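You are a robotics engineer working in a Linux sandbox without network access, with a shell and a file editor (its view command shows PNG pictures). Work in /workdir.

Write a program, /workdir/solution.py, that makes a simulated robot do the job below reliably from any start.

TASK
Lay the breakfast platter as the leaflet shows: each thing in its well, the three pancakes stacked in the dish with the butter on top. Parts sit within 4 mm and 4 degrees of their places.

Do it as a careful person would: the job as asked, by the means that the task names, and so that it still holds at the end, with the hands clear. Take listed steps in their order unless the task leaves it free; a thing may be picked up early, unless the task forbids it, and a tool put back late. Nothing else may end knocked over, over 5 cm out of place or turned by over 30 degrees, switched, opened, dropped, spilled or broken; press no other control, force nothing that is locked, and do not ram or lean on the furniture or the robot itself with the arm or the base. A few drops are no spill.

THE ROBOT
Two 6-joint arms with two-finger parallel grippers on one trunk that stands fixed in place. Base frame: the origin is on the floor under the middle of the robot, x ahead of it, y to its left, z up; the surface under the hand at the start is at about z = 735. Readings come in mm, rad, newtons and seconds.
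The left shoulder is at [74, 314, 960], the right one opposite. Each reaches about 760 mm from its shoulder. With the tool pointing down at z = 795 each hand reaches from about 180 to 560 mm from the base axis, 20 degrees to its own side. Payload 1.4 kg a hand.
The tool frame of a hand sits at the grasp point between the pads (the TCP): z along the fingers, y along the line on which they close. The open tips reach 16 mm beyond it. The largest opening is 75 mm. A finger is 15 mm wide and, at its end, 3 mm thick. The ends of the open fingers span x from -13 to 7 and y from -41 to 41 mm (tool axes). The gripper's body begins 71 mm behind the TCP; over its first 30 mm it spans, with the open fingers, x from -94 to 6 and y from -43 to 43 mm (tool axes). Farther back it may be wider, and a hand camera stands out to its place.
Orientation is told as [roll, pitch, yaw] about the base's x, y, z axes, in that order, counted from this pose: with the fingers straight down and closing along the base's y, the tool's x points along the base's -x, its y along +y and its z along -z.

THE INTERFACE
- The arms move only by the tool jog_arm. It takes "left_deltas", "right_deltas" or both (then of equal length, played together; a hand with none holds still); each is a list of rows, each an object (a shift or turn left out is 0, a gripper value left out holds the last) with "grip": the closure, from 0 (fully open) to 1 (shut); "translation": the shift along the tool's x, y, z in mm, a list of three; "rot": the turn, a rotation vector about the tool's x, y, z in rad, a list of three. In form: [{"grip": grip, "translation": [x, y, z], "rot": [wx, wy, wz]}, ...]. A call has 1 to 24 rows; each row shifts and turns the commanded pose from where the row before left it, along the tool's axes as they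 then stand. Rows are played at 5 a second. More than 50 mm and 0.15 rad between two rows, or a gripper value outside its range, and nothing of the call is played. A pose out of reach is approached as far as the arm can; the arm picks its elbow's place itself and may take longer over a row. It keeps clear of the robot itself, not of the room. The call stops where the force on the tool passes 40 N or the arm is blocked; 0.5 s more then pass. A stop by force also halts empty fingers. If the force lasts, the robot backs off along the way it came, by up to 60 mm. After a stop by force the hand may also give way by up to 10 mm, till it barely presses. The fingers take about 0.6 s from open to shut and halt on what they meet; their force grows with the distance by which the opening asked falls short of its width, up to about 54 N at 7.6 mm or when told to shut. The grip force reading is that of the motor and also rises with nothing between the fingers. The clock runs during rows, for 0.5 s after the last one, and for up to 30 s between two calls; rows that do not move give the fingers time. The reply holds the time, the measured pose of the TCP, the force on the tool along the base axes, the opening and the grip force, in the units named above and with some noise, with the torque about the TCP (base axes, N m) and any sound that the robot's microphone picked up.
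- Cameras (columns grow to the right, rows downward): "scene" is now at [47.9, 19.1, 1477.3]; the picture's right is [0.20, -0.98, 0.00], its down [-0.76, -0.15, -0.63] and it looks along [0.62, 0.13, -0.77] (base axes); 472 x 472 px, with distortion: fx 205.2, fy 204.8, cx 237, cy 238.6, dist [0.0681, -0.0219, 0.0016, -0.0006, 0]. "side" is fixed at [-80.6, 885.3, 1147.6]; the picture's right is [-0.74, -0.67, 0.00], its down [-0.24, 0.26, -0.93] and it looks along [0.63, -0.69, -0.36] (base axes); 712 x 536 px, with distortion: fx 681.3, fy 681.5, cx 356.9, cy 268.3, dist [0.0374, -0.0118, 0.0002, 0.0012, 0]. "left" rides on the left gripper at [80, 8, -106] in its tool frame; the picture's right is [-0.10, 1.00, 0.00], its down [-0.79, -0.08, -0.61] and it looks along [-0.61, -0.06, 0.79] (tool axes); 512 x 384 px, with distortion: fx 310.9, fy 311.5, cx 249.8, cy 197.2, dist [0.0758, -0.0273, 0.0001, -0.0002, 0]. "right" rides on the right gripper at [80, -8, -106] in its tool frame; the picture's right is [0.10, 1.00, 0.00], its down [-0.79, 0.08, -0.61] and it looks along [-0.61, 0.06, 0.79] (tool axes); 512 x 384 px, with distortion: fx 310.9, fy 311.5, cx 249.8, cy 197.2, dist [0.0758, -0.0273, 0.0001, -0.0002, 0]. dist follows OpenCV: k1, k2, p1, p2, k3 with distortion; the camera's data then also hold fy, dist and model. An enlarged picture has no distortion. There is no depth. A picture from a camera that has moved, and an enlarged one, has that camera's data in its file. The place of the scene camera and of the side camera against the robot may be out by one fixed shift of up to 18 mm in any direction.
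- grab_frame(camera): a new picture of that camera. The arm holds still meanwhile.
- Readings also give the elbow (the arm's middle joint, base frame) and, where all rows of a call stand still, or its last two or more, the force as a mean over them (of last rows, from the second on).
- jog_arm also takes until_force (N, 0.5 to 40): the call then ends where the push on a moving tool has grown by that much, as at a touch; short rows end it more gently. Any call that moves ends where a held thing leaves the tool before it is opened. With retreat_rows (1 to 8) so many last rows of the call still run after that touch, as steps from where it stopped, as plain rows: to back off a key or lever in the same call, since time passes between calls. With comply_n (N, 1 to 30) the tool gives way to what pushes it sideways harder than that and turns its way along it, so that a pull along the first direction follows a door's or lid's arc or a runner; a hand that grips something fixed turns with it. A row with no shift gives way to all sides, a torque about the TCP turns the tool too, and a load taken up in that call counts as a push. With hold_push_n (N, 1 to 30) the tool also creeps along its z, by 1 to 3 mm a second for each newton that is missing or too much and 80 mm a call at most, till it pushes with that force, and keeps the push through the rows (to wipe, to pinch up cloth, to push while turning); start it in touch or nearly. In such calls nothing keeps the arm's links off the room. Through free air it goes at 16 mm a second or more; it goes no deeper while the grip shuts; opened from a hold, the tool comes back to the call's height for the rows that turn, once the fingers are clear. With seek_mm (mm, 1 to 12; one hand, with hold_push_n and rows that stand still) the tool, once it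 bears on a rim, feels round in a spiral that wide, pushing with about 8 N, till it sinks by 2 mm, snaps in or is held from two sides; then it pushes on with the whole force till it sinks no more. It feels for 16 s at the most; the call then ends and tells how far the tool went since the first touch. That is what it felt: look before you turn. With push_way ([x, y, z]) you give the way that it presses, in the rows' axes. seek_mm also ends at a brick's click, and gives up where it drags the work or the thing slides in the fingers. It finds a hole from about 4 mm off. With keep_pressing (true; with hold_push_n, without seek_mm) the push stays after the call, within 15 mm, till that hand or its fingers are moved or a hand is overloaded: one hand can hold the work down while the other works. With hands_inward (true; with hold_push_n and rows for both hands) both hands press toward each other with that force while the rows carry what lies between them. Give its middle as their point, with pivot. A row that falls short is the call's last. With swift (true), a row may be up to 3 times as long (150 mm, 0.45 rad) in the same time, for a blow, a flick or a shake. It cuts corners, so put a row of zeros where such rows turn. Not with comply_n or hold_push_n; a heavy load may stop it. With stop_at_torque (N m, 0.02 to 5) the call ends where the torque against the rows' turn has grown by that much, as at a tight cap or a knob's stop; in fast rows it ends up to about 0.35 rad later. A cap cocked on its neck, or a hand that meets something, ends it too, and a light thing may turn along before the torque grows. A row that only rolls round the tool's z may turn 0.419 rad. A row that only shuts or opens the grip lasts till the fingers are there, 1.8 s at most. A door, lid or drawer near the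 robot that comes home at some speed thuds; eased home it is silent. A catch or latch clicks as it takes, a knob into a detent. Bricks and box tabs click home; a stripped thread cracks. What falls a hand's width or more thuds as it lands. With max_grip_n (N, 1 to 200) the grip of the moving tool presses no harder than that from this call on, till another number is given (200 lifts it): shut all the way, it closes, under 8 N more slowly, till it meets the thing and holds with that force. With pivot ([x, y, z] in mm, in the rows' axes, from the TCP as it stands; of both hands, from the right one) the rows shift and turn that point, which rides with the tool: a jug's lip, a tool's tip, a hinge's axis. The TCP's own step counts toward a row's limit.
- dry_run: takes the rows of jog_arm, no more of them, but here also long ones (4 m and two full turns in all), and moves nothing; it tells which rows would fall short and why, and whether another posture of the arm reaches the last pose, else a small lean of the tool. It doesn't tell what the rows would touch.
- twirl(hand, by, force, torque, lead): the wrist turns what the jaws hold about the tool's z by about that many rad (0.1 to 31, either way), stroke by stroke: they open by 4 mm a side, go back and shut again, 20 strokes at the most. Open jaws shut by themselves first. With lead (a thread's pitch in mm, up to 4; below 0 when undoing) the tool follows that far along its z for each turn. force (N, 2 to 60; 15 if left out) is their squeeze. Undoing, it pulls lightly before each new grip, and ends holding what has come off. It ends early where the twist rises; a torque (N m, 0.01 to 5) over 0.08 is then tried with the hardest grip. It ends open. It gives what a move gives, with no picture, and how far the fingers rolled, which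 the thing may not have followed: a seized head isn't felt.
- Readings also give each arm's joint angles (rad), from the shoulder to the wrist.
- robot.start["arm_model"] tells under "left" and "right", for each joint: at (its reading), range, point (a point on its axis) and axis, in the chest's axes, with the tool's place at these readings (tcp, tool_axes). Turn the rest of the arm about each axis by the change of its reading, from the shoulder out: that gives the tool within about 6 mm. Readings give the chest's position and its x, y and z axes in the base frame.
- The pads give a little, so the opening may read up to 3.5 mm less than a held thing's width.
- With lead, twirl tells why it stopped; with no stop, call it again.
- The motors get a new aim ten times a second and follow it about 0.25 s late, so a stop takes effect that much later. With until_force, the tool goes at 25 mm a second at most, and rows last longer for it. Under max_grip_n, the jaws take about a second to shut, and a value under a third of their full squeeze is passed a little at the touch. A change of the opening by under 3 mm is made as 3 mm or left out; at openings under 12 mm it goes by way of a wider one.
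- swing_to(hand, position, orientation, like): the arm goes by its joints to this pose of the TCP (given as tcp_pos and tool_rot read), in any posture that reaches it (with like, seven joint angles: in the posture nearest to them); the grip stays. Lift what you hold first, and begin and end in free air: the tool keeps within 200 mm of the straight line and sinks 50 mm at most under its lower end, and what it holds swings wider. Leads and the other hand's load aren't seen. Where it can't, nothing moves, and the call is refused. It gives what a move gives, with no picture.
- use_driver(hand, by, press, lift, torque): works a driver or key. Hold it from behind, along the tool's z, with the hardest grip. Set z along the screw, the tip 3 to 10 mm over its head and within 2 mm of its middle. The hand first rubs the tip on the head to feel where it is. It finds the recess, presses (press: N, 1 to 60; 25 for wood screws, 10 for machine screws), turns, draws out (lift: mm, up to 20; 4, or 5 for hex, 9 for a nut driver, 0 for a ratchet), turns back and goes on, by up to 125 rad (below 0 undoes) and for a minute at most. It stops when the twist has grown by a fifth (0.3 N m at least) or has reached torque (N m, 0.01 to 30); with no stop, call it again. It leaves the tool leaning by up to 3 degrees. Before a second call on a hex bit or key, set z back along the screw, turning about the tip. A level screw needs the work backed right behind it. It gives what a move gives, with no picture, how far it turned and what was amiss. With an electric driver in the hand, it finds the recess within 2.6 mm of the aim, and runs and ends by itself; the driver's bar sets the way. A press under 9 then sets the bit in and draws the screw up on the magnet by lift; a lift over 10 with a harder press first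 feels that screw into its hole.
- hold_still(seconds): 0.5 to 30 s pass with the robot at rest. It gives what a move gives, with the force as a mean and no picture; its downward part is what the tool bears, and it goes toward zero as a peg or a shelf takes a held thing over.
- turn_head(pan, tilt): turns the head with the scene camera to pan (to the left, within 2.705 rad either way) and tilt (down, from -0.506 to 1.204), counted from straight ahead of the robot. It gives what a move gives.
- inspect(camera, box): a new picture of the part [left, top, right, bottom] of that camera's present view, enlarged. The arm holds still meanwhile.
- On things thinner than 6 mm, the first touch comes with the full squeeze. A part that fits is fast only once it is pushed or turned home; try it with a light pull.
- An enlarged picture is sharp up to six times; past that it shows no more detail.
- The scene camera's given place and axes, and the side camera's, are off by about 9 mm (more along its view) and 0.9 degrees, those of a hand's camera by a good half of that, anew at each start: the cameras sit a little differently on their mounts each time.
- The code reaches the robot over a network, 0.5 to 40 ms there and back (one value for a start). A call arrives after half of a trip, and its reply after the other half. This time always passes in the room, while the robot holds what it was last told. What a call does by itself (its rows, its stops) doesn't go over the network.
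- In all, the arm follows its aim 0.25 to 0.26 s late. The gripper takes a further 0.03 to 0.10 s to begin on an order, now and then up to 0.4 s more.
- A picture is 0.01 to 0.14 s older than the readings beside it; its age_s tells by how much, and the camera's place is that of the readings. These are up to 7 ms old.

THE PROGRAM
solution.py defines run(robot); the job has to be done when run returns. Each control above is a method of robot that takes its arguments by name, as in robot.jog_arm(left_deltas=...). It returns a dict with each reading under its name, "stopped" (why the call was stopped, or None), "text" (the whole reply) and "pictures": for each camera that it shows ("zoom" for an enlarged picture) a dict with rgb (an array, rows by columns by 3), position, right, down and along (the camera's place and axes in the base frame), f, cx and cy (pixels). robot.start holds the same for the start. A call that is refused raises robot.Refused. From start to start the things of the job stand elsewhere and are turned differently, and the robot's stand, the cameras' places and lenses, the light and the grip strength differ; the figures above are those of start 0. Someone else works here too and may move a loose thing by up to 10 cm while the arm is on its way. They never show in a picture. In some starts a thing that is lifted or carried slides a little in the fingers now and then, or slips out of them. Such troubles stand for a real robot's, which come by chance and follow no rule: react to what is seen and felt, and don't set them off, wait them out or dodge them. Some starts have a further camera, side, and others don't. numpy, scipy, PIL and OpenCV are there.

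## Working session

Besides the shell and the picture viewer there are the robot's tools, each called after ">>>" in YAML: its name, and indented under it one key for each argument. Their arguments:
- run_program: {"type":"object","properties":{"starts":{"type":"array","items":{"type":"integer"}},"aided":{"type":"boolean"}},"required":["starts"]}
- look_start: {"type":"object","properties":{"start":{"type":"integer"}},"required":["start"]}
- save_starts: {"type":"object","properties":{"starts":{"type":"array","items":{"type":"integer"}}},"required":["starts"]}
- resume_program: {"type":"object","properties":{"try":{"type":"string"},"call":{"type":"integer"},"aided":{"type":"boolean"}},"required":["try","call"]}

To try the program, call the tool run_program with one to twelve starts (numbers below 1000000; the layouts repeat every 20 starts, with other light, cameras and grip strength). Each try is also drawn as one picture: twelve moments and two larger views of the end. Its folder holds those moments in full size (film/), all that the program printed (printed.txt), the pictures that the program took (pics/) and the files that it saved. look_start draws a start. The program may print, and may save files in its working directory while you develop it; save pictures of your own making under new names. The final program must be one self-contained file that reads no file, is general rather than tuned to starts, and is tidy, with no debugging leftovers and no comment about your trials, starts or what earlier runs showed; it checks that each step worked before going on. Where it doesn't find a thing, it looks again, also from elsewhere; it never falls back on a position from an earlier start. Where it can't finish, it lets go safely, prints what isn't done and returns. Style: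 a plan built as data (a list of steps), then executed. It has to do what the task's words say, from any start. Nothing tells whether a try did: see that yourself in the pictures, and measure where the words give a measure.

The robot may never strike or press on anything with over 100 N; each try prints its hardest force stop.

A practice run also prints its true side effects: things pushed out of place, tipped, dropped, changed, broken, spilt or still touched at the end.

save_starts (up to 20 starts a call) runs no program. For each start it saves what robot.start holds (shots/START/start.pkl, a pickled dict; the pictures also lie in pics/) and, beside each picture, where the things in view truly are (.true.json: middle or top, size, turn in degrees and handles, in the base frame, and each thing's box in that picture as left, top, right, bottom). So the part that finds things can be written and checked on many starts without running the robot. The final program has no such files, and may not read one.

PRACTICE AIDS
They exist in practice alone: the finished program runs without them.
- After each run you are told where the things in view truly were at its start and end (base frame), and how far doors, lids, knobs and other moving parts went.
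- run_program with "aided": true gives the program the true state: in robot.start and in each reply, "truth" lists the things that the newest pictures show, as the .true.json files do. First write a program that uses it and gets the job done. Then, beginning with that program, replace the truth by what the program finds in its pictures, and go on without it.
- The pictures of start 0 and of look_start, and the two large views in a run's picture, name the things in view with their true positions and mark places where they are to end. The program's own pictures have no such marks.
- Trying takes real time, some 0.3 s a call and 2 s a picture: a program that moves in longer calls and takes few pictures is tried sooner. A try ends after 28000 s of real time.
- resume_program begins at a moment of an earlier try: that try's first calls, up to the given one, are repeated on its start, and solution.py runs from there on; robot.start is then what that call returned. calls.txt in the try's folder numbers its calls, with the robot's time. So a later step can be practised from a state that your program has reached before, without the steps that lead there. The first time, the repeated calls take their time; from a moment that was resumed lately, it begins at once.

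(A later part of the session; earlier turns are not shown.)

```bash
cd /workdir/dev && cat src/g_world.py
```

```text
# ---------------------------------------------------------------- the table and what lies on it

CELL = 2.
GRID_CENTRE, GRID_HALF = np.array([480., 0.]), np.array([420., 860.])
GRID = np.dstack(np.meshgrid(*(c + np.arange(-h, h + 1, CELL) for c, h in zip(GRID_CENTRE, GRID_HALF)), indexing='ij'))
RING_ON_BOARD = (117, -80, 7)
SHAPES['slab'] = Shape(bar(-100, 155, 880, 0, 60, ''))     # the plate on which the arms stand
SLAB_CENTRE = np.array([0., 0., 835.])


def cells(points):
    """Flat indices into a height map."""
    ij = np.clip(((points[..., :2] - GRID[0, 0]) / CELL + .5).astype(np.int32), 0, np.array(GRID.shape[:2], np.int32) - 1)
    return ij[..., 0] * GRID.shape[1] + ij[..., 1]


def disc(radius):
    n = int(round(radius / CELL))
    return (np.hypot(*np.mgrid[-n:n + 1, -n:n + 1]) <= n + .3).astype(np.uint8)


def grid_in(T):
    return (GRID - T[:2, 3]) @ rot_z(heading(T))[:2, :2]


def beyond_rectangle(points, half, corner):
    """How far points lie outside a rectangle with round corners; negative inside."""
    over = np.abs(points) - half + corner
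    return np.linalg.norm(np.maximum(over, 0), axis=-1) + np.minimum(over.max(-1), 0) - corner


def raise_to(heights, points):
    np.maximum.at(heights.reshape(-1), cells(points), points[:, 2])


def likeness(tone, colour):
    """How well tones, taken against the wood's, agree with a colour: 0 to 1."""
    mean, spread = np.array(COLOURS[colour], np.float32)
    return 1 / (1 + (((tone - mean) / spread) ** 2).sum(-1) / 6) ** 3


def wood_tone(view, platter):
    uv = view.project(apply(platter, np.insert(np.mgrid[-100:101:8., -165:166:8.].reshape(2, -1).T, 2, 0, axis=1)))
    tone = sample(view.tone, uv)
    return np.median(tone[view.contains(uv) & wooden(tone)], 0)


@dataclass(eq=False)
class Thing:
    kind: str
    pose: np.ndarray = None     # None while it is lost
    seat: np.ndarray = None     # its place in the platter's frame
    views: list = field(default_factory=list)       # pictures of it where it now lies
    last_seen: np.ndarray = None
    mirages: list = field(default_factory=list)     # where the head's camera has seemed to show it since it was last held

    @property
    def shape(self):
        return SHAPES[self.kind]

    def lose(self):
        self.last_seen, self.pose, self.views = self.pose[:3, 3], None, []

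    def triangles(self):
        return apply(self.pose, self.shape.vertices)[self.shape.faces]

    def points(self):
        return apply(self.pose, np.vstack([self.shape.points, self.shape.vertices]))


class World:
    """Everything seen so far, in a frame in which the platter is level."""

    def __init__(self, platter):
        self.platter, self.boards, self.fixtures, self.things = platter, [], [], []
        self.slab = Thing('slab', pose(p=SLAB_CENTRE))
        self.failures = []                                              # hands and tool poses at which a move went wrong
        self.wood = {}                                                  # the wood's tone in each camera
        self.leaflet = np.zeros(GRID.shape[:2], np.float32)             # heights
        self.clutter = np.zeros(GRID.shape[:2], bool)                   # where something unknown may stand
        self.level()

    def level(self):
        """Rebuild the height map of the table, the boards and the platter."""
        ground = np.full(GRID.shape[:2], TABLE, np.float32)
        for board in self.boards:
            ground[beyond_rectangle(grid_in(board), BOARD_HALF, 15) < 0] = BOARD_TOP
        local = grid_in(self.platter)
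        ground[beyond_rectangle(local, PLATTER_HALF, 20) < 0] = PLATTER_TOP
        for x, y, r in ROUND_WELLS.values():
            ground[np.linalg.norm(local - (x, y), axis=-1) < r] = PLATTER_TOP - WELL_DEPTH
        for x, y, a, b in SLOTS.values():
            ground[(np.abs(local - (x, y)) < (a, b)).all(-1)] = PLATTER_TOP - WELL_DEPTH
        for fixture in self.fixtures:
            raise_to(ground, fixture.points())
        self.ground, self.sunken = ground, (beyond_rectangle(local, PLATTER_HALF, 20) < -3).reshape(-1)
        front = np.mean([board[0, 3] - BOARD_HALF[0] for board in self.boards] or [self.platter[0, 3] - 170])
        self.on_table = (GRID[..., 0] > max(front, 190)).reshape(-1)

    def others(self, thing=None):
        return [other for other in self.things if other is not thing and other.pose is not None]

    def upon(self, thing):
        """The things that lie on a thing."""
        if thing.pose is None:
            return []
        bottom = thing.points()[:, 2].min()
        return [other for other in self.others(thing) if other.points()[:, 2].min() > bottom + 3
                and np.linalg.norm((other.pose - thing.pose)[:2, 3]) < min(.7 * thing.shape.radius, 30)]

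    def heights(self, *without):
        heights = self.ground.copy()
        for other in self.others():
            if other not in without:
                raise_to(heights, other.points())
        return cv2.morphologyEx(heights, cv2.MORPH_CLOSE, np.ones((2, 2), np.uint8))

    def hiding(self, eye, centre, radius, without=None):
        """The triangles of whatever may stand between an eye and a ball."""
        way = unit(centre - eye)
        near = [other for other in self.others(without)
                if np.linalg.norm(np.cross(other.pose[:3, 3] - eye, way)) < radius + other.shape.radius]
        return [other.triangles() for other in near + [self.slab]]

    def tones(self, view, uv=None):
        return (view.tone if uv is None else sample(view.tone, uv)) - self.wood[view.camera]

    def find_boards(self, view):
        tone, covered, _ = plan_view(view, self.tones(view), BOARD_TOP, GRID_CENTRE, GRID_HALF, CELL)
        evidence = (likeness(tone, 'green') - likeness(tone, 'wood')) * covered
        self.boards = []
        for side in (1, -1):
            best, n = (0,), 105
            for yaw in np.arange(-12, 12.1, 1.) * DEG:
                local = np.mgrid[-n:n + 1, -n:n + 1].transpose(1, 2, 0) * CELL @ rot_z(yaw)[:2, :2]
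                beyond = (np.abs(local) - BOARD_HALF).max(-1)
                template = (np.clip(-beyond, -1, 1) * (beyond < 16)).astype(np.float32)
                score = cv2.filter2D(evidence, -1, template) * (side * grid_in(self.platter)[..., 1] > 200)
                if score.max() > best[0]:
                    best = (score.max(), pose(rot_z(yaw), (*GRID.reshape(-1, 2)[score.argmax()], BOARD_TOP)))
            if best[0] > 4000:
                self.boards.append(best[1])
                if side > 0:
                    self.fixtures = [Thing('ring', best[1] @ pose(p=RING_ON_BOARD))]
        self.level()

    def find_leaflet(self, view):
        """The leaflet leans back from its lower edge, which is where paper begins behind the platter."""
        tone, covered, points = plan_view(view, self.tones(view), TABLE, self.platter[:2, 3] + (290, 0), (170, 340), CELL)
        paper = ((tone[..., 1] > -.08) & (tone[..., 2] < -.26) & covered).astype(np.uint8)
        paper = cv2.morphologyEx(paper, cv2.MORPH_OPEN, np.ones((2, 9), np.uint8))
        front = points[paper.argmax(0), np.arange(paper.shape[1]), :2][paper.any(0)]
        best = (60, None)
        for yaw in np.arange(-30, 30.1, .5) * DEG:
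            local = front @ rot_z(yaw)[:2, :2]
            agree = np.abs(local[:, :1] - local[:, 0]) < 2.5
            row = agree[agree.sum(1).argmax()] if len(front) else agree
            if row.sum() > best[0]:
                best = (row.sum(), pose(rot_z(yaw), (*front[row].mean(0), TABLE)))
        edge = best[1] if best[1] is not None else self.platter @ pose(p=(170, 0, 0))
        local = grid_in(edge)
        within = (local[..., 0] > -2) & (np.abs(local[..., 1]) < 240)
        self.leaflet = np.where(within, TABLE + np.minimum(8 + 1.5 * local[..., 0], 270), 0).astype(np.float32)
        self.leaflet_edge = edge

    def find_clutter(self, view):
        """Mark sharp outlines that belong to nothing known."""
        tone, covered, _ = plan_view(view, self.tones(view), TABLE, GRID_CENTRE, GRID_HALF, CELL)
        steep = np.linalg.norm(np.stack(np.gradient(tone, axis=(0, 1)), -1) * CONTRAST[:, None], axis=-2)
        odd = ((steep * (.6, 1)).max(-1) > .07) | (likeness(tone, 'wood') < .03) | ~covered
        known = (self.ground > TABLE).astype(np.uint8)
        for thing in self.others():
            known.reshape(-1)[cells(view.on_plane(view.project(thing.points()), TABLE))] = 1
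        odd &= (cv2.dilate(known, disc(18)) == 0) & (GRID[..., 0] > 260) & (np.abs(grid_in(self.platter)[..., 1]) > 340)
        odd &= cv2.erode(self.on_table.reshape(odd.shape).astype(np.uint8), disc(20)) > 0
        self.clutter = cv2.morphologyEx(odd.astype(np.uint8), cv2.MORPH_CLOSE, disc(16)) > 0

    # -- measuring things

    def resting(self, thing):
        """A prior that makes a thing touch what is under it, and lie flat where that is flat."""
        heights = self.heights(thing, *self.upon(thing))
        floor, bumps = cv2.erode(heights, disc(4)).reshape(-1), cv2.dilate(heights, disc(2)).reshape(-1)

        def prior(T):
            points = apply(T, thing.shape.points[:1500])
            under = cells(points)
            gap = np.clip(0, (points[:, 2] - bumps[under]).min(), (points[:, 2] - floor[under]).min())
            firm = 1 / (1.2 + (points[:, 2] - floor[under]).min() - (points[:, 2] - bumps[under]).min())
            up = T[2, :3]
            faces = np.vstack([np.eye(3), -np.eye(3)]) if thing.kind in BOXES else np.array([UP, -UP, unit(up * (1, 1, 0))])
            lean = np.cross(T[:3, :3] @ faces[(faces @ up).argmax()], UP)
            flat = bumps[under].max() - floor[under].min() < 1 and np.linalg.norm(lean) < .35
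            stiff = 0 if thing.kind == 'egg' else 1 / DEG if flat else .2 / DEG if thing.kind in RIVALS else .04 / DEG
            return np.diag([0, 0, firm, stiff, stiff, 0]), np.r_[0, 0, -gap * firm, stiff * lean]
        return prior

    def near_seat(self, thing, T):
        return thing.seat is not None and np.linalg.norm((self.platter @ thing.seat - T)[:3, 3]) < 15

    def mark_wells(self, view):
        """Keep the rims of the wells and slots from being taken for the outlines of things."""
        view.taken = np.zeros(view.rgb.shape[:2], np.uint8)
        for rim in RIMS:
            rim = apply(self.platter, rim)
            uv = view.project(rim)
            width = int(2 + 1.2 / view.mm_per_pixel(rim).mean())
            for a, b in zip(uv, np.roll(uv, 1, 0)):
                if view.contains(np.array([a, b]), -60).all():
                    cv2.line(view.taken, *(tuple(int(round(x)) for x in end) for end in (a, b)), 1, width)

    def fit(self, thing, T, views, reaches, prior, shape=None, fussy=1.):
        """Fit a thing's outline, and grade it by outline and colours; `fussy` tells how much the colours count."""
        shape = shape or thing.shape
        hiding = {view: view.blockers + self.hiding(view.pose[:3, 3], T[:3, 3], shape.radius, thing) for view in views}

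        def edges_of(T, view, reach):
            points, along, keys, share = outline(shape.rough if shape.rough and reach > 2 else shape, T, view, hiding[view])
            shown = (points[:, 2] > PLATTER_TOP) | ~self.sunken[cells(points)]
            if len(points):
                shown &= keys.any(1) | (sample(view.taken, view.project(points)) == 0)
            return points[shown], along[shown], keys[shown], share
        fit = fit_edges(T, views, edges_of, reaches, prior)
        points, colours = apply(fit.pose, shape.points[:400]), shape.colours[shape.point_face[:400]]
        grades = []
        for view, match in zip(views, fit.match):
            seen = view.sees(points, hiding[view] + [apply(fit.pose, shape.vertices)[shape.faces]])
            tone = self.tones(view, view.project(points))
            likes = [likeness(tone[seen & (colours == c)], c) for c in set(colours)]
            weights = [min(len(like), 4 if c == 'steel' else 12) for c, like in zip(set(colours), likes)]
            colour = sum(w * like.mean() for w, like in zip(weights, likes) if w) / max(sum(weights), 1)
            fit.colour += colour / len(views)
            grades.append(match * min(1., colour / fussy / (.45 if view.camera == 'scene' else .22)))
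        fit.grade = float(np.dot(grades, fit.sight) / max(sum(fit.sight), .3))
        return fit

    def unexplained(self, view, thing):
        """The pixels that may show a thing: the table's working area, less what is known there but for tops that it may lie on."""
        small = np.dstack(np.meshgrid(*(np.arange(0, n, 4.) for n in view.size)))
        spots = view.on_plane(small, PLATTER_TOP + 5)
        local = np.abs(apply(inverse(self.platter), spots) - (60, 0, 0))
        inside = (local[..., 0] < 270) & (local[..., 1] < 600) & (self.leaflet.reshape(-1)[cells(spots)] < TABLE + 60)
        inside[inside] = view.sees(spots[inside], view.blockers + [self.slab.triangles()])
        free = np.ones(view.rgb.shape[:2], np.uint8)
        for other in sorted(self.others(thing), key=lambda other: other.pose[2, 3]):
            corners = apply(other.pose, other.shape.vertices)
            uv = view.project(corners).astype(np.int32)
            if view.contains(uv).any():
                cv2.fillConvexPoly(free, cv2.convexHull(uv), 0)
                if thing.kind in BEARS.get(other.kind, ()):
                    cv2.fillConvexPoly(free, cv2.convexHull(uv[corners[:, 2] > corners[:, 2].max() - 1.5]), 1)
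        return free * cv2.resize(inside.astype(np.uint8), tuple(view.size), interpolation=cv2.INTER_NEAREST)

    def candidates(self, thing, view, near=None, count=7):
        """Spots on the table, or on what stands there, where the picture suggests this thing."""
        tone, colour, half = self.tones(view), LOOKS[thing.kind][0], min(thing.shape.height / 2, 20)
        like = likeness(tone, colour)
        if colour != 'shell':
            like /= like + likeness(tone, 'wood') + likeness(tone, 'green') + .1
        like *= self.unexplained(view, thing)
        score, covered, points = plan_view(view, like, BOARD_TOP + half, GRID_CENTRE, GRID_HALF, 2 * CELL)
        blur = {'dish': 28, 'lid': 4, 'butter': 6, 'fork': 8, 'spoon': 8}.get(thing.kind, 11)
        score = cv2.GaussianBlur(score * covered, (0, 0), blur / (2 * CELL))
        if near is not None:
            score *= np.linalg.norm(points[..., :2] - near[:2], axis=-1) < 160
        if thing.kind == 'egg':
            score[score < .12] = 0
            score[score > 0] = score[score > 0] ** .5 * roundness(view, points[score > 0], 23)
        peaks = np.flatnonzero((score == cv2.dilate(score, disc(8))) & (score > .2 * score.max()) & (score > .02))
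        spots = points.reshape(-1, 1, 3)[peaks[np.argsort(-score.reshape(-1)[peaks])[:count]]]
        rays = spots + np.linspace(90, 0, 46)[:, None] * (view.pose[:3, 3] - spots) / (view.pose[2, 3] - spots[..., 2:])
        landed = rays[..., 2] < np.maximum(self.floor(thing)[cells(rays)], BOARD_TOP) + half + 1
        return list(rays[np.arange(len(rays)), landed.argmax(1)])

    def floor(self, thing):
        """The heights of what is broad enough to bear a thing."""
        return cv2.erode(self.heights(thing, *self.upon(thing)), disc(6)).reshape(-1)

    def guesses(self, thing, view, spot, attitudes, count=3):
        """The poses near a spot at which the thing's colours and outline roughly agree with the picture."""
        shape, eye, floor = thing.shape, view.pose[:3, 3], self.floor(thing)
        frame = aligning(UP, unit(spot - eye))
        play, distance = int(6 + shape.radius / 4) * 2, np.linalg.norm(spot - eye)
        n = int(shape.radius * 1.6 + play)
        patch = spot + np.insert(np.mgrid[-n:n + 1, -n:n + 1].transpose(1, 2, 0), 2, 0, axis=-1) @ frame.T
        tone = self.tones(view, view.project(patch))
        doubled = cv2.GaussianBlur(edge_directions(tone, .002), (0, 0), 1.5).reshape(-1, 2)
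        names = sorted(set(shape.colours))
        likes = np.array([cv2.GaussianBlur(likeness(tone, c), (0, 0), 1).ravel() for c in names])
        steps = np.mgrid[-play:play + 1:2, -play:play + 1:2].reshape(2, -1).T
        own, colours = shape.points[:260], shape.colours[shape.point_face[:260]]

        def to_patch(points):
            d = (points - eye) @ frame
            return d[:, :2] / d[:, 2:] * distance

        def indices(points):
            ij = np.clip(np.round(to_patch(points)).astype(int) + n + steps[:, None], 0, 2 * n)
            return ij[..., 0] * (2 * n + 1) + ij[..., 1]

        def settle(T, through):
            """T slid along a camera ray until it rests."""
            for _ in range(2):
                points = apply(T, own)
                T = shifted(T, -through / through[2] * (points[:, 2] - floor[cells(points)]).min())
            return T

        found = []
        for R in attitudes:
            key = own[(colours == LOOKS[thing.kind][0]) & (shape.normals[shape.point_face[:260]] @ R.T @ frame[:, 2] < 0)]
            T = settle(pose(R, spot - R @ (key.mean(0) if len(key) else np.zeros(3))), frame[:, 2])
            seen = view.sees(apply(T, own), [apply(T, shape.vertices)[shape.faces]])
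            points, along = outline(shape, T, view, count=70)[:2]
            if seen.sum() < 10 or len(points) < 10:
                continue
            angle = 2 * np.arctan2(*(to_patch(points + along) - to_patch(points)).T[::-1])
            edge = -(doubled[indices(points)] * np.c_[np.cos(angle), np.sin(angle)]).sum(-1).mean(1)
            score = 2 * edge + likes[np.searchsorted(names, colours[seen]), indices(apply(T, own[seen]))].mean(1)
            step = frame[:, :2] @ steps[score.argmax()] * np.linalg.norm(T[:3, 3] - eye) / distance
            found.append((score.max(), settle(shifted(T, step), frame[:, 2])))
        return [T for _, T in sorted(found, key=lambda pair: -pair[0])[:count]]

    def possible(self, thing, fit, view):
        """Whether a fit can be believed: enough in sight, not within the leaflet, nor where the head's camera was mistaken before."""
        T = fit.pose
        points = apply(T, thing.shape.points[:200])
        under = cells(points)
        in_leaflet = (self.leaflet.reshape(-1)[under] > points[:, 2] + 10) & (self.ground.reshape(-1)[under] == TABLE)
        mirage = view.camera == 'scene' and any(np.linalg.norm(place - T[:3, 3]) < 11 for place in thing.mirages)
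        return fit.sight[0] > .45 and in_leaflet.mean() < .3 and not mirage

    def is_rival(self, thing, fit, view):
        """Whether what was taken for the fork is rather the spoon, or the other way round."""
        if thing.kind not in RIVALS:
            return False
        eye = view.pose[:3, 3]
        way = unit(apply(fit.pose, HANDLE_MIDDLE) - eye)
        if any(np.linalg.norm(np.cross(apply(other.pose, HANDLE_MIDDLE) - eye, way)) < 11
               for other in self.others() if other.kind == RIVALS[thing.kind]):
            return True
        return any(self.fit(thing, T, [view], (3, 2, 1.5, 1), self.resting(thing), SHAPES[RIVALS[thing.kind]]).match[0] > fit.match[0]
                   for T in (fit.pose, pose(rot_z(heading(fit.pose)), fit.pose[:3, 3])))

    def search(self, thing, view, near=None):
        """The best fit of a lost thing anywhere in a picture, or near a point; None if there is none."""
        best, merit, prior, reaches = None, -np.inf, self.resting(thing), (4, 3, 2, 1.5, 1)
        spots = [(spot, 0) for spot in self.candidates(thing, view, near)]
        if near is not None:
            spots.append((near, 0))
        elif thing.seat is not None and view.camera == 'scene':
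            spots.append(((self.platter @ thing.seat)[:3, 3], .35))
        for attitudes, handicap in zip(LOOKS[thing.kind][1:], (0, .2)):
            for spot, doubt in spots:
                for T in self.guesses(thing, view, spot, attitudes):
                    fit = self.fit(thing, T, [view], reaches, prior)
                    worth = fit.merit * min(fit.sight[0] / .7, 1) - handicap - doubt
                    if worth > merit and self.possible(thing, fit, view) and not self.is_rival(thing, fit, view):
                        best, merit = fit, worth
                if best and best.grade > SURE:
                    break
            if best and best.grade > LIKELY:
                break
        return best

    def locate(self, thing, view):
        """The best fit where a thing is thought to be; failing that, leaning there; failing that, nearby."""
        T, prior, reaches = thing.pose, self.resting(thing), (6, 4, 3, 2, 1.5, 1)
        fit = self.fit(thing, T, [view], reaches, prior, fussy=.4)
        if self.near_seat(thing, T):
            fit = best_of([fit, self.fit_seated(thing, T, [view])])
        if fit.grade < LIKELY:
            foot = T[:3, 3] - thing.shape.height / 2 * UP
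            leaning = [twisted(T, np.r_[2 * UP, turn_of(R)], foot) for R in tilts((9, 6))]
            fit = best_of([fit] + [self.fit(thing, T, [view], reaches, prior, fussy=.4) for T in leaning])
        other = self.search(thing, view, T[:3, 3]) if fit.grade < LIKELY else None
        if other is None or other.grade < CLEAR:
            return fit
        return other if other.merit > fit.merit + min(.1 + np.linalg.norm((other.pose - T)[:3, 3]) / 200, .3) else fit

    def fit_seated(self, thing, T, views, off=np.eye(4)):
        """The best fit of a thing that has the height and the lean of its place, or of a pose that is off by so much."""
        seat, stiff = self.platter @ thing.seat @ off, 0 if thing.kind == 'egg' else 5 / DEG

        def prior(T):
            lean = np.cross(T[:3, :3] @ seat[2, :3], UP)
            return np.diag([0, 0, 2, stiff, stiff, 0]), np.r_[0, 0, 2 * (seat - T)[2, 3], stiff * lean]
        upright = aligning(T[:3, :3] @ seat[2, :3], UP) @ T[:3, :3]
        starts = (pose(upright, seat[:3, 3]), pose(upright if stiff else T[:3, :3], np.r_[T[:2, 3], seat[2, 3]]))
        return best_of(self.fit(thing, start, views, (3, 2, 1.5, 1, 1), prior, fussy=.4) for start in starts)

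    def refine(self, thing, T, views):
        """The best fit to several pictures among the poses that look much like T."""
        fit = partial(self.fit, thing, views=views, prior=self.resting(thing), fussy=1. if thing.pose is None else .4)
        if thing.kind == 'cup':
            body = fit(T, reaches=(5, 3, 2, 1.5), shape=SHAPES['bare cup']).pose
            known = (T if thing.pose is None else thing.pose)[:3, :3]
            starts = [self.turned_to_handle(thing, pose(aligning(known[:, 2], body[:3, 2]) @ known, body[:3, 3]), views)]
        else:
            rough = [fit(T @ pose(R), reaches=(5, 3, 2)) for R in FLAT + LOOKALIKES.get(thing.kind, [])]
            starts = [start.pose for start in sorted(rough, key=lambda fit: -fit.merit)[:3]]
        best = best_of(fit(start, reaches=(2, 1.5, 1, 1)) for start in starts)
        best.pose = usual_way_up(thing.kind, best.pose)
        if not self.near_seat(thing, best.pose):
            return best
        leans = best.pose[2, :3] @ thing.seat[2, :3] < np.cos(6 * DEG)
        options = [(best, .14 if leans or len(views) > 1 else .35), (self.fit_seated(thing, best.pose, views), 0)]
        if thing.kind in RIVALS:
            options += [(self.fit_seated(thing, best.pose, views, off), .04 if len(views) > 1 else .15) for off in ON_SLOT_RIM]
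        for o in options: log('  option', *o)
        return max(options, key=lambda option: option[0].merit - option[1])[0]

    def confirms(self, thing, view):
        """Whether a picture shows a thing just where it is thought to be, or hides that spot."""
        fit = self.fit(thing, thing.pose, [view], (4, 3, 2, 1.5, 1), lambda T: hold_level(T, thing.pose), fussy=.6)
        change = twist_between(thing.pose, fit.pose, thing.pose[:3, 3])
        log('confirm', thing, fit, change[:3], change[5] / DEG)
        still = np.linalg.norm(change[:3]) < 2.5 and abs(change[5]) < min(3 / thing.shape.radius, 2.5 * DEG)
        return fit.sight[0] < .3 or (fit.grade > .6 and still)

    def turned_to_handle(self, cup, T, views):
        """A cup's pose, turned about its axis until its handle covers most blue beside its body."""
        angles = np.arange(-180, 180, 1.5) * DEG
        turned = T @ pose(rot_z(angles))
        loop = apply(turned, cup.shape.points[np.hypot(*cup.shape.points[:, :2].T) > 31][:60])
        evidence = .05 * np.exp(-(angles / .2) ** 2) * (cup.pose is not None)
        for view in views:
            eye, body = view.pose[:3, 3], apply(T, SHAPES['bare cup'].vertices * 1.04)[SHAPES['bare cup'].faces]
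            beside = view.sees(loop, view.blockers + self.hiding(eye, T[:3, 3], cup.shape.radius, cup))
            beside[beside] = unhidden(eye, loop[beside], [body], -100)
            tone = self.tones(view, view.project(loop))
            blue = likeness(tone, 'blue')
            blue /= blue + sum(likeness(tone, colour) for colour in ('wood', 'green', 'white')) + .01
            evidence += ((blue - .4) * beside).mean(1)
        return turned[cv2.GaussianBlur(evidence, (0, 0), 1).argmax()]

    def move_platter(self, T):
        """Take over a new level pose of the platter; what stands on it goes along."""
        T = pose(rot_z(heading(T)), (*T[:2, 3], PLATTER_TOP))
        for thing in self.others():
            if self.on_platter(thing.pose):
                thing.pose, thing.views = T @ inverse(self.platter) @ thing.pose, []
        self.platter = T
        self.level()

    def on_platter(self, T, margin=0.):
        return beyond_rectangle(apply(inverse(self.platter), T[:3, 3])[:2], PLATTER_HALF, 20) < margin


RIVALS = {'fork': 'spoon', 'spoon': 'fork'}
ON_SLOT_RIM = [pose(rot_x(side * 15 * DEG), (0, side * 1.3, 2.2)) for side in (-1, 1)]     # a handle with one edge on the rim
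HANDLE_MIDDLE = np.array([-34., 0, 0])
BEARS = {'dish': set(LOOKS) - {'cup'}, 'pancake': {'butter'}}       # what is searched for on top of each kind
SURE, LIKELY, CLEAR, FOUND = .88, .75, .68, .5      # grades of a fit
LEAST_GRADE = {'egg': CLEAR}            # from near by; the wood's grain can pass for a faint egg


def hold_level(T, goal):
    """Equations that let T slide and spin, but keep the height and the lean of a goal."""
    weights = np.array([.1, .1, 2, 2 / DEG, 2 / DEG, .2 / DEG])
    return np.diag(weights), weights * twist_between(T, goal, T[:3, 3])


def usual_way_up(kind, T):
    """Of the poses that look the same, the one that is most like the thing's pose on the platter."""
    if kind == 'napkin':
        turns = [flip @ rot_z(a) for flip in (np.eye(3), rot_x(np.pi)) for a in around(360)]
        return T @ pose(max(turns, key=lambda R: (T[0, :3] @ R[:, 2]) - T[2, :3] @ R[:, 0]))
    return T @ pose(rot_x(np.pi)) if kind in ('pancake', 'butter') and T[2, 2] < 0 else T


def edge_directions(tone, noise):
    """The direction of the tone's slope in each pixel as a vector at twice its angle, of length up to 1 on a clear edge."""
    aa = ab = bb = 0
    for channel, weight in enumerate(CONTRAST):
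        a, b = np.gradient(tone[..., channel] * weight)
        aa, ab, bb = aa + a * a, ab + a * b, bb + b * b
    return np.dstack([aa - bb, 2 * ab]) / (aa + bb + noise)[..., None]


def roundness(view, centres, radius):
    """How much of the outline of a ball at each of these centres shows in the picture."""
    scale = float(1 / np.median(view.mm_per_pixel(centres))) if len(centres) else 1.
    doubled = edge_directions(view.tone, .0008 / scale ** 2)
    doubled = cv2.GaussianBlur(doubled * (cv2.dilate(view.taken, disc(4)) == 0)[..., None], (0, 0), 2 * scale)
    way = unit(centres - view.pose[:3, 3])
    first = unit(np.cross(way, (0, 1, 0)))
    a = around(24)[:, None]
    uv = view.project(centres[:, None] + radius * (np.cos(a) * first[:, None] + np.sin(a) * np.cross(way, first)[:, None]))
    out = unit(uv - uv.mean(1, keepdims=True))
    weights = np.stack([out[..., 1] ** 2 - out[..., 0] ** 2, 2 * out[..., 0] * out[..., 1]], -1)
    parts = [(sample(doubled, uv[i:i + 30000]) * weights[i:i + 30000]).sum(-1).mean(1) for i in range(0, len(uv), 30000)]
    return np.maximum(np.concatenate(parts + [[]]), 0)
```

```bash
cd /workdir/dev && cat src/h_hand.py src/i_planner.py src/k_plan.py
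```

```text
# ---------------------------------------------------------------- the hand's shape and its grasps

FULL_OPENING = 75.
# Sections through a finger, in tool axes: z, front edge x, back edge x, thickness.
FINGER = np.array([(16, 7, -6, 3), (6, 7.5, -14, 4.5), (-5, 8, -23, 6), (-15, 8.5, -32, 8), (-25, 9, -42, 12),
                   (-33, 9.5, -54, 15.5), (-41, 10, -68, 19), (-47, 10.5, -93, 22), (-62, 11, -94, 23)])
FINGER_POINTS = np.array([(x, y, z) for z, front, back, thick in FINGER
                          for x in np.linspace(back, front, int((front - back) / (7 + thick / 2)) + 2)
                          for y in ((0, thick) if z > 10 or x in (back, front) else (thick,))])
BODY_POINTS = np.array([(x, y, -66) for x in np.linspace(-96, 8, 6) for y in np.linspace(-43, 43, 5)]
                       + [(x, y, z) for x in (-100, 6) for y in (-43, -14, 14, 43) for z in (-82, -102)]
                       + [(x, 0, -111) for x in (20, 40, 60)]
                       + [(x, y, z) for x, z in ((71, -113), (88, -99), (103, -117)) for y in (-20, 0, 20)], float)
OUTERMOST = np.vstack([BODY_POINTS[[0, 4, 25, 29]], BODY_POINTS[30:46], BODY_POINTS[-9:], [(0, 0, 0)]])
MOTOR_RADIUS = 42.


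def finger_points(T, opening):
    """Points on the fingers, for any array of tool poses and openings."""
    half = np.asarray(opening)[..., None, None] / 2 * T[..., None, :3, 1]
    return np.concatenate([apply(T, FINGER_POINTS) + half, apply(T, FINGER_POINTS * (1, -1, 1)) - half], -2)


def motor_centres(hand, q, T):
    """The middles of the three wrist motors, for any array of joint angles and their tool poses."""
    azimuth, pitch = -SIDES[hand] * q[..., 0], q[..., 1:4].sum(-1, keepdims=True) - np.pi / 2
    radial = np.stack([np.cos(azimuth), np.sin(azimuth), 0 * azimuth], -1)
    wrist = T[..., :3, 3] - T[..., :3, :3] @ WRIST_TO_TCP
    return np.stack([wrist, wrist + 72 * (radial * np.sin(pitch) + UP * np.cos(pitch)),
                     wrist - 74 * (radial * np.cos(pitch) - UP * np.sin(pitch))], -2)


def trunk_gap(hand, q):
    """How far a hand at these joint readings stays from where the robot halts it for its own trunk's sake."""
    T = forward(hand, q)
    points, motors = apply(T, OUTERMOST), motor_centres(hand, q, T)

    def from_slab(p):
        return np.linalg.norm(np.maximum(np.abs(p - (27, 0, 835)) - (128, 440, 30), 0), axis=-1).min(-1)

    def from_column(p):
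        d = np.abs(p - shoulder(hand) + 30 * UP)
        return np.linalg.norm(np.maximum(d - 65 * UP, 0), axis=-1).min(-1)
    return np.minimum.reduce([from_slab(points) - 16, from_slab(motors) - 62, from_column(points) - 66, from_column(motors) - 130])


def hand_triangles(opening):
    """What hides things from the hand's own camera, slightly enlarged."""
    def skin(sections):
        rings = np.array([[(x0, y0, z), (x1, y0, z), (x1, y1, z), (x0, y1, z)] for z, x0, x1, y0, y1 in sections])
        a, b = rings[:-1], rings[1:]
        a2, b2 = np.roll(a, 1, 1), np.roll(b, 1, 1)
        return np.stack([a, a2, b, a2, b2, b], 2).reshape(-1, 3, 3)
    finger = skin([(z + 2, back - 1, front + 1, opening / 2 - 1 - z / 40, opening / 2 + thick + 2)
                   for z, front, back, thick in FINGER[[0, 3, 7, 8]]])
    faces = np.vstack([finger, finger * (1, -1, 1), skin([(z, -94, 10, -66, 66) for z in (-59, -100)])])
    return np.vstack([faces, faces[:, ::-1]])


@dataclass
class Spot:
    """Where the pads meet a thing that stands as it is meant to; heights count from its bottom."""
    width: float
    height: float
    tips: float = 0.            # the least height of the fingertips
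    x: float = 0.
    y: float = 0.
    yaw: float = 0.             # degrees
    lean: float = 0.            # degrees
    depth: float = 8.           # how far the tips reach past the spot
    cost: float = 0.
    pitches: range = range(-140, 141, 7)    # degrees about the line on which the fingers close


class Grasps:
    """The tool's poses in a thing's frame: [variant that the thing's symmetry makes equal, type of grasp]."""

    def __init__(self, kind, force, symmetry, spots, frame=np.eye(3)):
        bottom = (SHAPES[kind].vertices @ frame)[:, 2].min()
        poses, rows = [], []
        for spot in spots:
            for pitch in spot.pitches:
                R = rot_x(spot.lean * DEG) @ rot_z(spot.yaw * DEG) @ rot_y(pitch * DEG) @ DOWN
                drop = max(-R[2] @ (x, 0, spot.depth) for x in FINGER[0, 1:3])
                at = np.array([spot.x, spot.y, bottom + max(spot.height, spot.tips + drop)])
                poses.append(pose(frame) @ pose(R, at - (FINGER[0, 0] - spot.depth) * R[:, 2]))
                rows.append((spot.width, spot.cost))
        self.poses = np.array([pose(rot_z(a)) for a in around(symmetry)])[:, None] @ np.array(poses)
        self.force, (self.width, self.cost) = force, np.array(rows).T


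STEEP = range(-48, 49, 4)
CUTLERY_SPOTS = [Spot(19.2, tips + 3.5, tips, x, yaw=yaw, cost=cost + shallow, pitches=STEEP) for yaw in (0, 180)
                 for x, cost in ((3.5, .5), (-10, .1), (-25, 0), (-45, .5), (-67, 1)) for tips, shallow in ((5.5, 0), (7.5, 1))]
CUTLERY_SPOTS += [Spot(4.9, 7, 3, x, yaw=yaw, depth=4, pitches=pitches)        # by the neck, where room is scarce
                  for yaw, x, pitches in ((0, 19.5, range(-28, 1, 4)), (180, 22, range(-28, -11, 4)))]
GRASPS = {kind: Grasps(kind, *rest) for kind, rest in {      # force, symmetry, spots
    'dish': (200, 36, [Spot(3.6, 20, 12.5, x, 63.6, yaw, lean=-6, pitches=STEEP[::2]) for x, yaw in ((-3.4, 0), (3.4, 180))]),
    'pancake': (3, 36, [Spot(56, 13, 4), Spot(56, 17, 8, cost=.7)]),
    'butter': (3, 4, [Spot(22.2, 8, 3, pitches=STEEP), Spot(22.2, 12, 7, cost=1, pitches=STEEP),
                      Spot(22.2, 7.6, -20, depth=6, cost=2)]),
    'egg cup': (30, 36, [Spot(42, 35, depth=11)]),
    'egg': (10, 36, [Spot(42.6, 24), Spot(42.6, 24, depth=4, cost=1.5)]
            + [Spot(54, 27, lean=lean, cost=2, pitches=range(1)) for lean in (-90, 90)]),
    'cruet': (30, 36, [Spot(41.6, 32), Spot(41.6, 42, cost=.5)]),
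    'pot': (30, 36, [Spot(46, 20, 9), Spot(46, 30, cost=.5)]),
    'lid': (30, 36, [Spot(14.6, 22, 14)]),
    'cup': (30, 1, [Spot(58, 38, yaw=side + yaw, cost=abs(yaw) / 60) for side in (0, 180) for yaw in range(-30, 31, 10)]
            + [Spot(58, 38, yaw=side + yaw, cost=5, pitches=pitches)        # for when it has fallen and rests on its handle
               for side, pitches in ((0, range(-119, -27, 7)), (180, range(28, 120, 7))) for yaw in (-56, 56)]),
    'napkin': (12, 1, [Spot(32, 16, 8.5, x, yaw=yaw, cost=abs(x) / 45, pitches=STEEP) for yaw in (0, 180) for x in (0, -28, 28)],
               rot_y(-np.pi / 2)),
    'fork': (30, 1, CUTLERY_SPOTS),
    'spoon': (30, 1, CUTLERY_SPOTS),
}.items()}


# ---------------------------------------------------------------- planning

CLUTTER_TOP = TABLE + 125
MOVE_COST = 3.
# Spare opening, room around the fingers, whether unknown things count, and the cost of doing without.
CLEARANCES = ((4, 0, False, 7), (4, 2, False, 2), (9, 2, False, 1), (9, 4, False, .8), (18, 4, False, .6),
              (18, 10, False, .4), (9, 2, True, 2.5))
GRAZE = 2.5         # how far the fingertips may be aimed into a surface if there is no other way
SLIDE = 30.         # how far a load may slide down in the fingers unnoticed


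class Room:
    """What a hand has to keep clear of."""

    def __init__(self, world, without=None):
        self.heights, self.failures = world.heights(without), world.failures

        def slab(margin):
            covered = (np.abs(grid_in(world.slab.pose)) < np.add((155, 440), margin)).all(-1)
            return covered * np.float32(world.slab.pose[2, 3] + 30 + margin)
        self.solid = np.maximum.reduce([self.heights, world.leaflet, slab(4)])
        self.feared = np.maximum.reduce([self.solid, slab(14), world.clutter * np.float32(CLUTTER_TOP)])
        self.front, self.grown = world.slab.pose[0, 3] + 155, {}

    def gap(self, points, margin, feared=False):
        """The least height of the points above anything within `margin` mm of them."""
        if (margin, feared) not in self.grown:
            self.grown[margin, feared] = cv2.dilate(self.feared if feared else self.solid, disc(margin)).reshape(-1)
        return (points[..., 2] - self.grown[margin, feared][cells(points)]).min(-1)

    def hand_gap(self, hand, q, T, opening, margin, feared=False):
        """The same for a whole hand; its body and wrist are given more room than its fingers."""
        return np.minimum.reduce([self.gap(finger_points(T, opening), margin, feared),
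                                  self.gap(apply(T, BODY_POINTS), margin + 6, feared) - margin - 2,
                                  self.gap(motor_centres(hand, q, T), margin + 36, feared) - MOTOR_RADIUS - margin])


def posture(model, T):
    """Joint angles for tool poses, and a cost for lying near the arm's limits: infinite beyond them."""
    q, spare = joints_for(model.hand, inverse(model.base()) @ T)
    slack = np.minimum(q - model.values[2] - JOINT_RANGE[0], JOINT_RANGE[1] - q + model.values[2]).min(-1)
    cost = np.maximum(45 - spare, 0) / 25 + np.maximum(25 - spare, 0) / 6 + np.maximum(.25 - slack, 0) * 6
    return q, np.where((spare > 4) & (slack > .08), cost, np.inf)


def strain(model, T, width, room):
    """How awkward it is to hold something of that width with the tool at each of the poses T."""
    q, cost = posture(model, T)
    tilt = np.arccos(np.clip(-T[..., 2, 2], -1, 1)) / DEG
    ok = np.isfinite(cost) & (tilt < 63) & (np.abs(T[..., 2, 1]) < .5)
    width = np.broadcast_to(width, cost.shape)
    ok[ok] = room.hand_gap(model.hand, q[ok], T[ok], width[ok] + 4, 0) > -GRAZE
    q, T, tilt, width = q[ok], T[ok], tilt[ok], width[ok]
    extra = (tilt / 40) ** 2 + (np.maximum(tilt - 35, 0) / 15) ** 2 + 5 * np.abs(T[:, 2, 1])
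    for spare, margin, feared, price in CLEARANCES:
        extra += price * (room.hand_gap(model.hand, q, T, np.minimum(width + spare, FULL_OPENING), margin, feared) < .8)
    for hand, tool in room.failures:
        extra += 2.5 * (hand == model.hand) * (angle_between(tool, T) < .35) * (np.linalg.norm((T - tool)[:, :3, 3], axis=1) < 30)
    gap = trunk_gap(model.hand, q - model.bend(q))
    cost[ok] += np.where(gap > 0, extra + np.maximum(22 - gap, 0) / 6, np.inf)
    return np.where(ok, cost, np.inf)


def way_out(T):
    """A direction that leads straight out from between the fingers: upward, and close to the robot also away from it."""
    way = np.array([np.clip((235 - T[0, 3]) / 100, 0, .45), 0, 1])
    return unit(way - (way @ T[:3, 1]) * T[:3, 1])


def levelled(T, depth=8.):
    """Tool poses turned about their pads until the fingers close on a level line."""
    y = unit(T[..., :3, 1] * (1, 1, 0))
    z = unit(T[..., :3, 2] - y * (y * T[..., :3, 2]).sum(-1, keepdims=True))
    level = T.copy()
    level[..., :3, :] = np.stack([np.cross(y, z), y, z, T[..., :3, 3] + depth * (T[..., :3, 2] - z)], -1)
    return level


LYING = spun([rot_y(np.pi / 2)], 12)
# How each kind may be put down on the way; upright if it is not listed.
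RESTING_ATTITUDES = {'cup': spun(FLAT, 12) + spun([rot_y(-np.pi / 2) @ rot_z(a * DEG) for a in (-124, 0, 124)], 6),
                     'butter': spun(FLAT, 4, np.pi / 2), 'fork': spun(FLAT, 12), 'spoon': spun(FLAT, 12),
                     'napkin': LYING, 'cruet': FLAT + LYING, 'pot': FLAT + LYING, 'egg cup': FLAT + LYING,
                     'egg': spun([rot_y(1.85)], 12)}
RISK_OF_ROLLING = {'egg': 4., 'cruet': .7, 'cup': 12., 'pot': 25., 'egg cup': 12.}      # the cost of putting a thing down on its side


def cradled(cup, world):
    """The poses in which an egg cup holds an egg that does not point up yet."""
    if cup.pose[2, 2] < .99 or not world.on_platter(cup.pose):
        return []
    return [(pose(R, cup.pose[:3, 3] + (34.4 - 3 * R[2, 2] ** 2) * UP + 4.6 * R[:, 2]), 0.) for R in tilts((25, 8), (50, 12), (75, 12))]


def resting_places(world, thing, room, count=14):
    """Poses, well spread, at which a thing can be left for a moment; each with a cost."""
    shape, platter = thing.shape, world.platter
    high, low = cv2.dilate(room.feared, disc(8)).reshape(-1), cv2.erode(room.heights, disc(8)).reshape(-1)
    spots = apply(platter, np.insert(np.mgrid[-170:171:10, -400:401:10].reshape(2, -1).T, 2, 0, axis=1).astype(float))
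    places = [place for cup in world.others() if thing.kind == 'egg' and cup.kind == 'egg cup' for place in cradled(cup, world)]
    for R in RESTING_ATTITUDES.get(thing.kind, FLAT):
        points = shape.points[:150] @ R.T
        lift = -(shape.vertices @ R[2]).min()
        under = cells(spots[:, None] + points)
        level = high[under].max(1)
        flat = (level - low[under].min(1) < .5) & (level < PLATTER_TOP + 1) & world.on_table[under].all(1)
        free = np.c_[spots[flat, :2], level[flat]]
        chosen = []
        if len(free):
            nearest = 60 + np.abs(free[:, 1] - platter[1, 3]).max() - np.abs(free[:, 1] - platter[1, 3])
            while len(chosen) < count and nearest.max() > 30:
                chosen.append(free[nearest.argmax()])
                nearest = np.minimum(nearest, np.linalg.norm(free - chosen[-1], axis=1) * (1.3 - np.abs(free[:, 1] - platter[1, 3]) / 500))
        risk = RISK_OF_ROLLING.get(thing.kind, 0.) * (R[2, 2] < .5)
        places += [(pose(R, spot + lift * UP), risk) for spot in chosen]
    return places


@dataclass
class Move:
    """One pick and place: the hand, the tool's pose in the thing's frame, and where the thing is to go."""
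    hand: str
    grasp: np.ndarray
    held: np.ndarray            # the thing's pose in the tool's frame once the fingers have shut
    width: float
    target: np.ndarray
    final: bool


def plan_move(world, models, thing, goal, ready=None):
    """The first move of the easiest way to the goal, or to any resting place if there is no goal.

    `ready` is a hand that hovers over the thing, with its tool's pose; grasps close to that are preferred.
    """
    room, table = Room(world, thing), GRASPS[thing.kind]

    def strains(tools, spare=0):
        return np.array([strain(models[hand], tools, table.width + spare, room) for hand in SIDES])

    def release_strains(tools):
        """The load never sits in the fingers just as planned: a release costs more if that can spoil it."""
        return strains(tools) + 3 * np.isinf(sum(strains(tools @ pose(rot_y(a)), 2) for a in (-3 * DEG, 3 * DEG)))

    tools = thing.pose @ table.poses
    slant = np.abs(tools[..., 2, 1])
    pick = np.hstack([strains(tools, 3), strains(levelled(tools), 3 + 12 * slant) + np.where(slant < .6, 12 * slant, np.inf)])
    pick, tools = pick + table.cost, np.vstack([tools, levelled(tools)])
    if ready is not None:
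        pick[list(SIDES).index(ready[0])] -= np.maximum(1.2 - 2 * angle_between(ready[1], tools), 0)
    places = [] if goal is None else [(goal, 0.)]
    put = np.array([1.3 * release_strains(T @ table.poses).min(1) for T, _ in places]).reshape((-1,) + pick[:, 0].shape)
    if goal is None or (pick.min(1) + put[0]).min() > MOVE_COST + 2:
        stops = resting_places(world, thing, room)
        there = np.array([strains(T @ table.poses, 3).min(1) + risk / 2 for T, risk in stops]).reshape((-1,) + put.shape[1:])
        onward = np.zeros(len(stops)) if goal is None else np.full(len(stops), np.inf)
        for _ in range(0 if goal is None else 3):
            best = np.concatenate([put, there + onward[:, None, None]]).min(0)
            onward = (there + table.cost + best).min((1, 2)) + MOVE_COST
        places, put = places + stops, np.concatenate([put, there + onward[:, None, None]])
    total = pick.min(1) + put
    if not np.isfinite(total).any():
        raise Hopeless(f'no way to move the {thing.kind}')
    place, hand, grasp = np.unravel_index(total.argmin(), total.shape)
    variant, target = pick[hand, :, grasp].argmin(), places[place][0]
    move = Move(list(SIDES)[hand], inverse(thing.pose) @ tools[variant, grasp], inverse(table.poses[variant % len(table.poses), grasp]),
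                table.width[grasp], target, target is goal)
    move.cost = total.min()
    return move


def viewpoints(model, room, target, distance, leans, margin=16):
    """Tool poses in free air from which the hand's camera sees a point ahead of the fingers; their joint angles; costs."""
    mount = model.mount()
    sight = mount[:3, :3] @ unit(np.array([0, -.27, 1]))
    upright = pose(aligning(DOWN @ sight, -UP) @ DOWN)
    upright[:3, 3] = distance * UP - upright[:3, :3] @ mount[:3, 3]
    T = np.array([pose(lean @ rot_z(roll), target) for lean in leans for roll in around(18)]) @ upright
    q, cost = posture(model, T)
    ok = np.isfinite(cost) & (T[:, 2, 2] < -.3)
    ok[ok] = room.hand_gap(model.hand, q[ok], T[ok], FULL_OPENING, margin, True) > margin
    ok[ok] = trunk_gap(model.hand, q[ok] - model.values[2]) > 15
    return T[ok], q[ok], cost[ok]


def within_reach(model, T):
    """Tool poses drawn toward the shoulder, and turned at the wrist, as far as is needed to reach them."""
    base = model.base()
    for _ in range(3):
        lack = np.maximum(5 - joints_for(model.hand, inverse(base) @ T)[1], 0)
        wrist = T[..., :3, 3] - T[..., :3, :3] @ WRIST_TO_TCP
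        T = shifted(T, unit((shoulder(model.hand) - wrist) * (1, 1, 0)) * lack[..., None])
    q = np.clip(joints_for(model.hand, inverse(base) @ T)[0], *(JOINT_RANGE + model.values[2] + [[.06], [-.06]]))
    return base @ forward(model.hand, q)


def crossing(model, start, end, level):
    """Tool poses from one pose to another; with `level`, such that a load turns about the vertical where it can."""
    hand, base, t = model.hand, model.base(), np.linspace(0, 1, 25)[:, None]
    q0, q1 = (joints_for(hand, inverse(base) @ T)[0] for T in (start, end))
    path = base @ forward(hand, q0 + t * (q1 - q0))
    change = end[:3, :3] @ start[:3, :3].T
    yaw = 2 * np.arctan2(change[1, 0] - change[0, 1], 1 + np.trace(change))
    for spin in sorted(yaw + np.array([-2, 0, 2]) * np.pi, key=abs) if level else ():
        rest, even = turn_of(rot_z(-spin) @ change), path.copy()
        even[:, :3, :3] = [rot_z(spin * s) @ turn(rest * s) @ start[:3, :3] for s in t.ravel()]
        q, cost = posture(model, within_reach(model, even))
        if np.isfinite(cost[2:-2]).all() and np.abs(np.diff(q, axis=0)).max() < .5:
            return even
    return path


def arch(heights):
    """The lowest curve over these heights that does not sag anywhere."""
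    i, j, k = np.ogrid[(slice(len(heights)),) * 3]
    chords = heights[i] + (heights[j] - heights[i]) * (k - i) / np.maximum(j - i, 1)
    return np.where((i <= k) & (k <= j), chords, -np.inf).max((0, 1))


def way_over(model, room, start, end, opening, load=None, margin=16):
    """Three legs of tool poses: up, across just above everything on the way, and down. A load stays in front of the robot."""
    across = crossing(model, start, end, load is not None)
    if load is not None:
        across[:, 0, 3] += arch(np.maximum(room.front + margin - apply(across, load)[..., 0].min(1), 0))
    for _ in range(2):
        q = joints_for(model.hand, inverse(model.base()) @ across)[0]
        gap = room.hand_gap(model.hand, q, across, opening, margin, True)
        if load is not None:
            gap = np.minimum(gap, room.gap(apply(across, load), margin, True) - SLIDE)
        across[:, 2, 3] = arch(across[:, 2, 3] + np.maximum(margin - gap, 0))
        across = within_reach(model, across)
    up, down = (within_reach(model, np.array([shifted(T, share * (top - T)[:3, 3]) for share in np.linspace(0, 1, 6)]))
                for T, top in ((start, across[0]), (end, across[-1])))
    return [up, across, down[::-1]]


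# ---------------------------------------------------------------- the plan

@dataclass(eq=False)
class Step:
    """Put a thing of this kind over the middle of a well or slot."""
    kind: str
    well: str
    height: float = 0.          # of its bottom above the well's floor
    sinks: float = 0.           # how far it goes into a close fit
    let_go: float = 0.          # how far above its place it is let go; below zero, it is pressed home
    attitude: np.ndarray = field(default_factory=lambda: np.eye(3))
    thing: Thing = None
    leeway: float = 2.4         # mm and degrees; it grows with each try
    tries: int = 0              # how many are left
    dead_ends: int = 0          # how often in a row no move was found

    @property
    def seat(self):
        """The thing's place in the platter's frame."""
        x, y = {**ROUND_WELLS, **SLOTS}[self.well][:2]
        return pose(self.attitude, (x, y, self.height - WELL_DEPTH - (SHAPES[self.kind].vertices @ self.attitude[2]).min()))


PLAN = [
    Step('dish', 'dish', sinks=WELL_DEPTH, let_go=-.5),
    Step('pancake', 'dish', 6),
    Step('pancake', 'dish', 30),
    Step('pancake', 'dish', 54),
    Step('butter', 'dish', 77.7),
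    Step('egg cup', 'egg cup', sinks=WELL_DEPTH, let_go=-.5),
    Step('cruet', 'cruet', sinks=WELL_DEPTH, let_go=-.5),
    Step('pot', 'pot', sinks=WELL_DEPTH, let_go=-.5),
    Step('egg', 'egg cup', 28.2, let_go=-1.5),
    Step('lid', 'pot', 33.8, sinks=6, let_go=-.5),
    Step('cup', 'cup', sinks=WELL_DEPTH, let_go=-.5, attitude=rot_z(-np.pi / 2)),
    Step('napkin', 'napkin', sinks=WELL_DEPTH, attitude=rot_y(np.pi / 2)),
    Step('spoon', 'spoon', sinks=WELL_DEPTH, let_go=1),
    Step('fork', 'fork', sinks=WELL_DEPTH, let_go=1),
]
```

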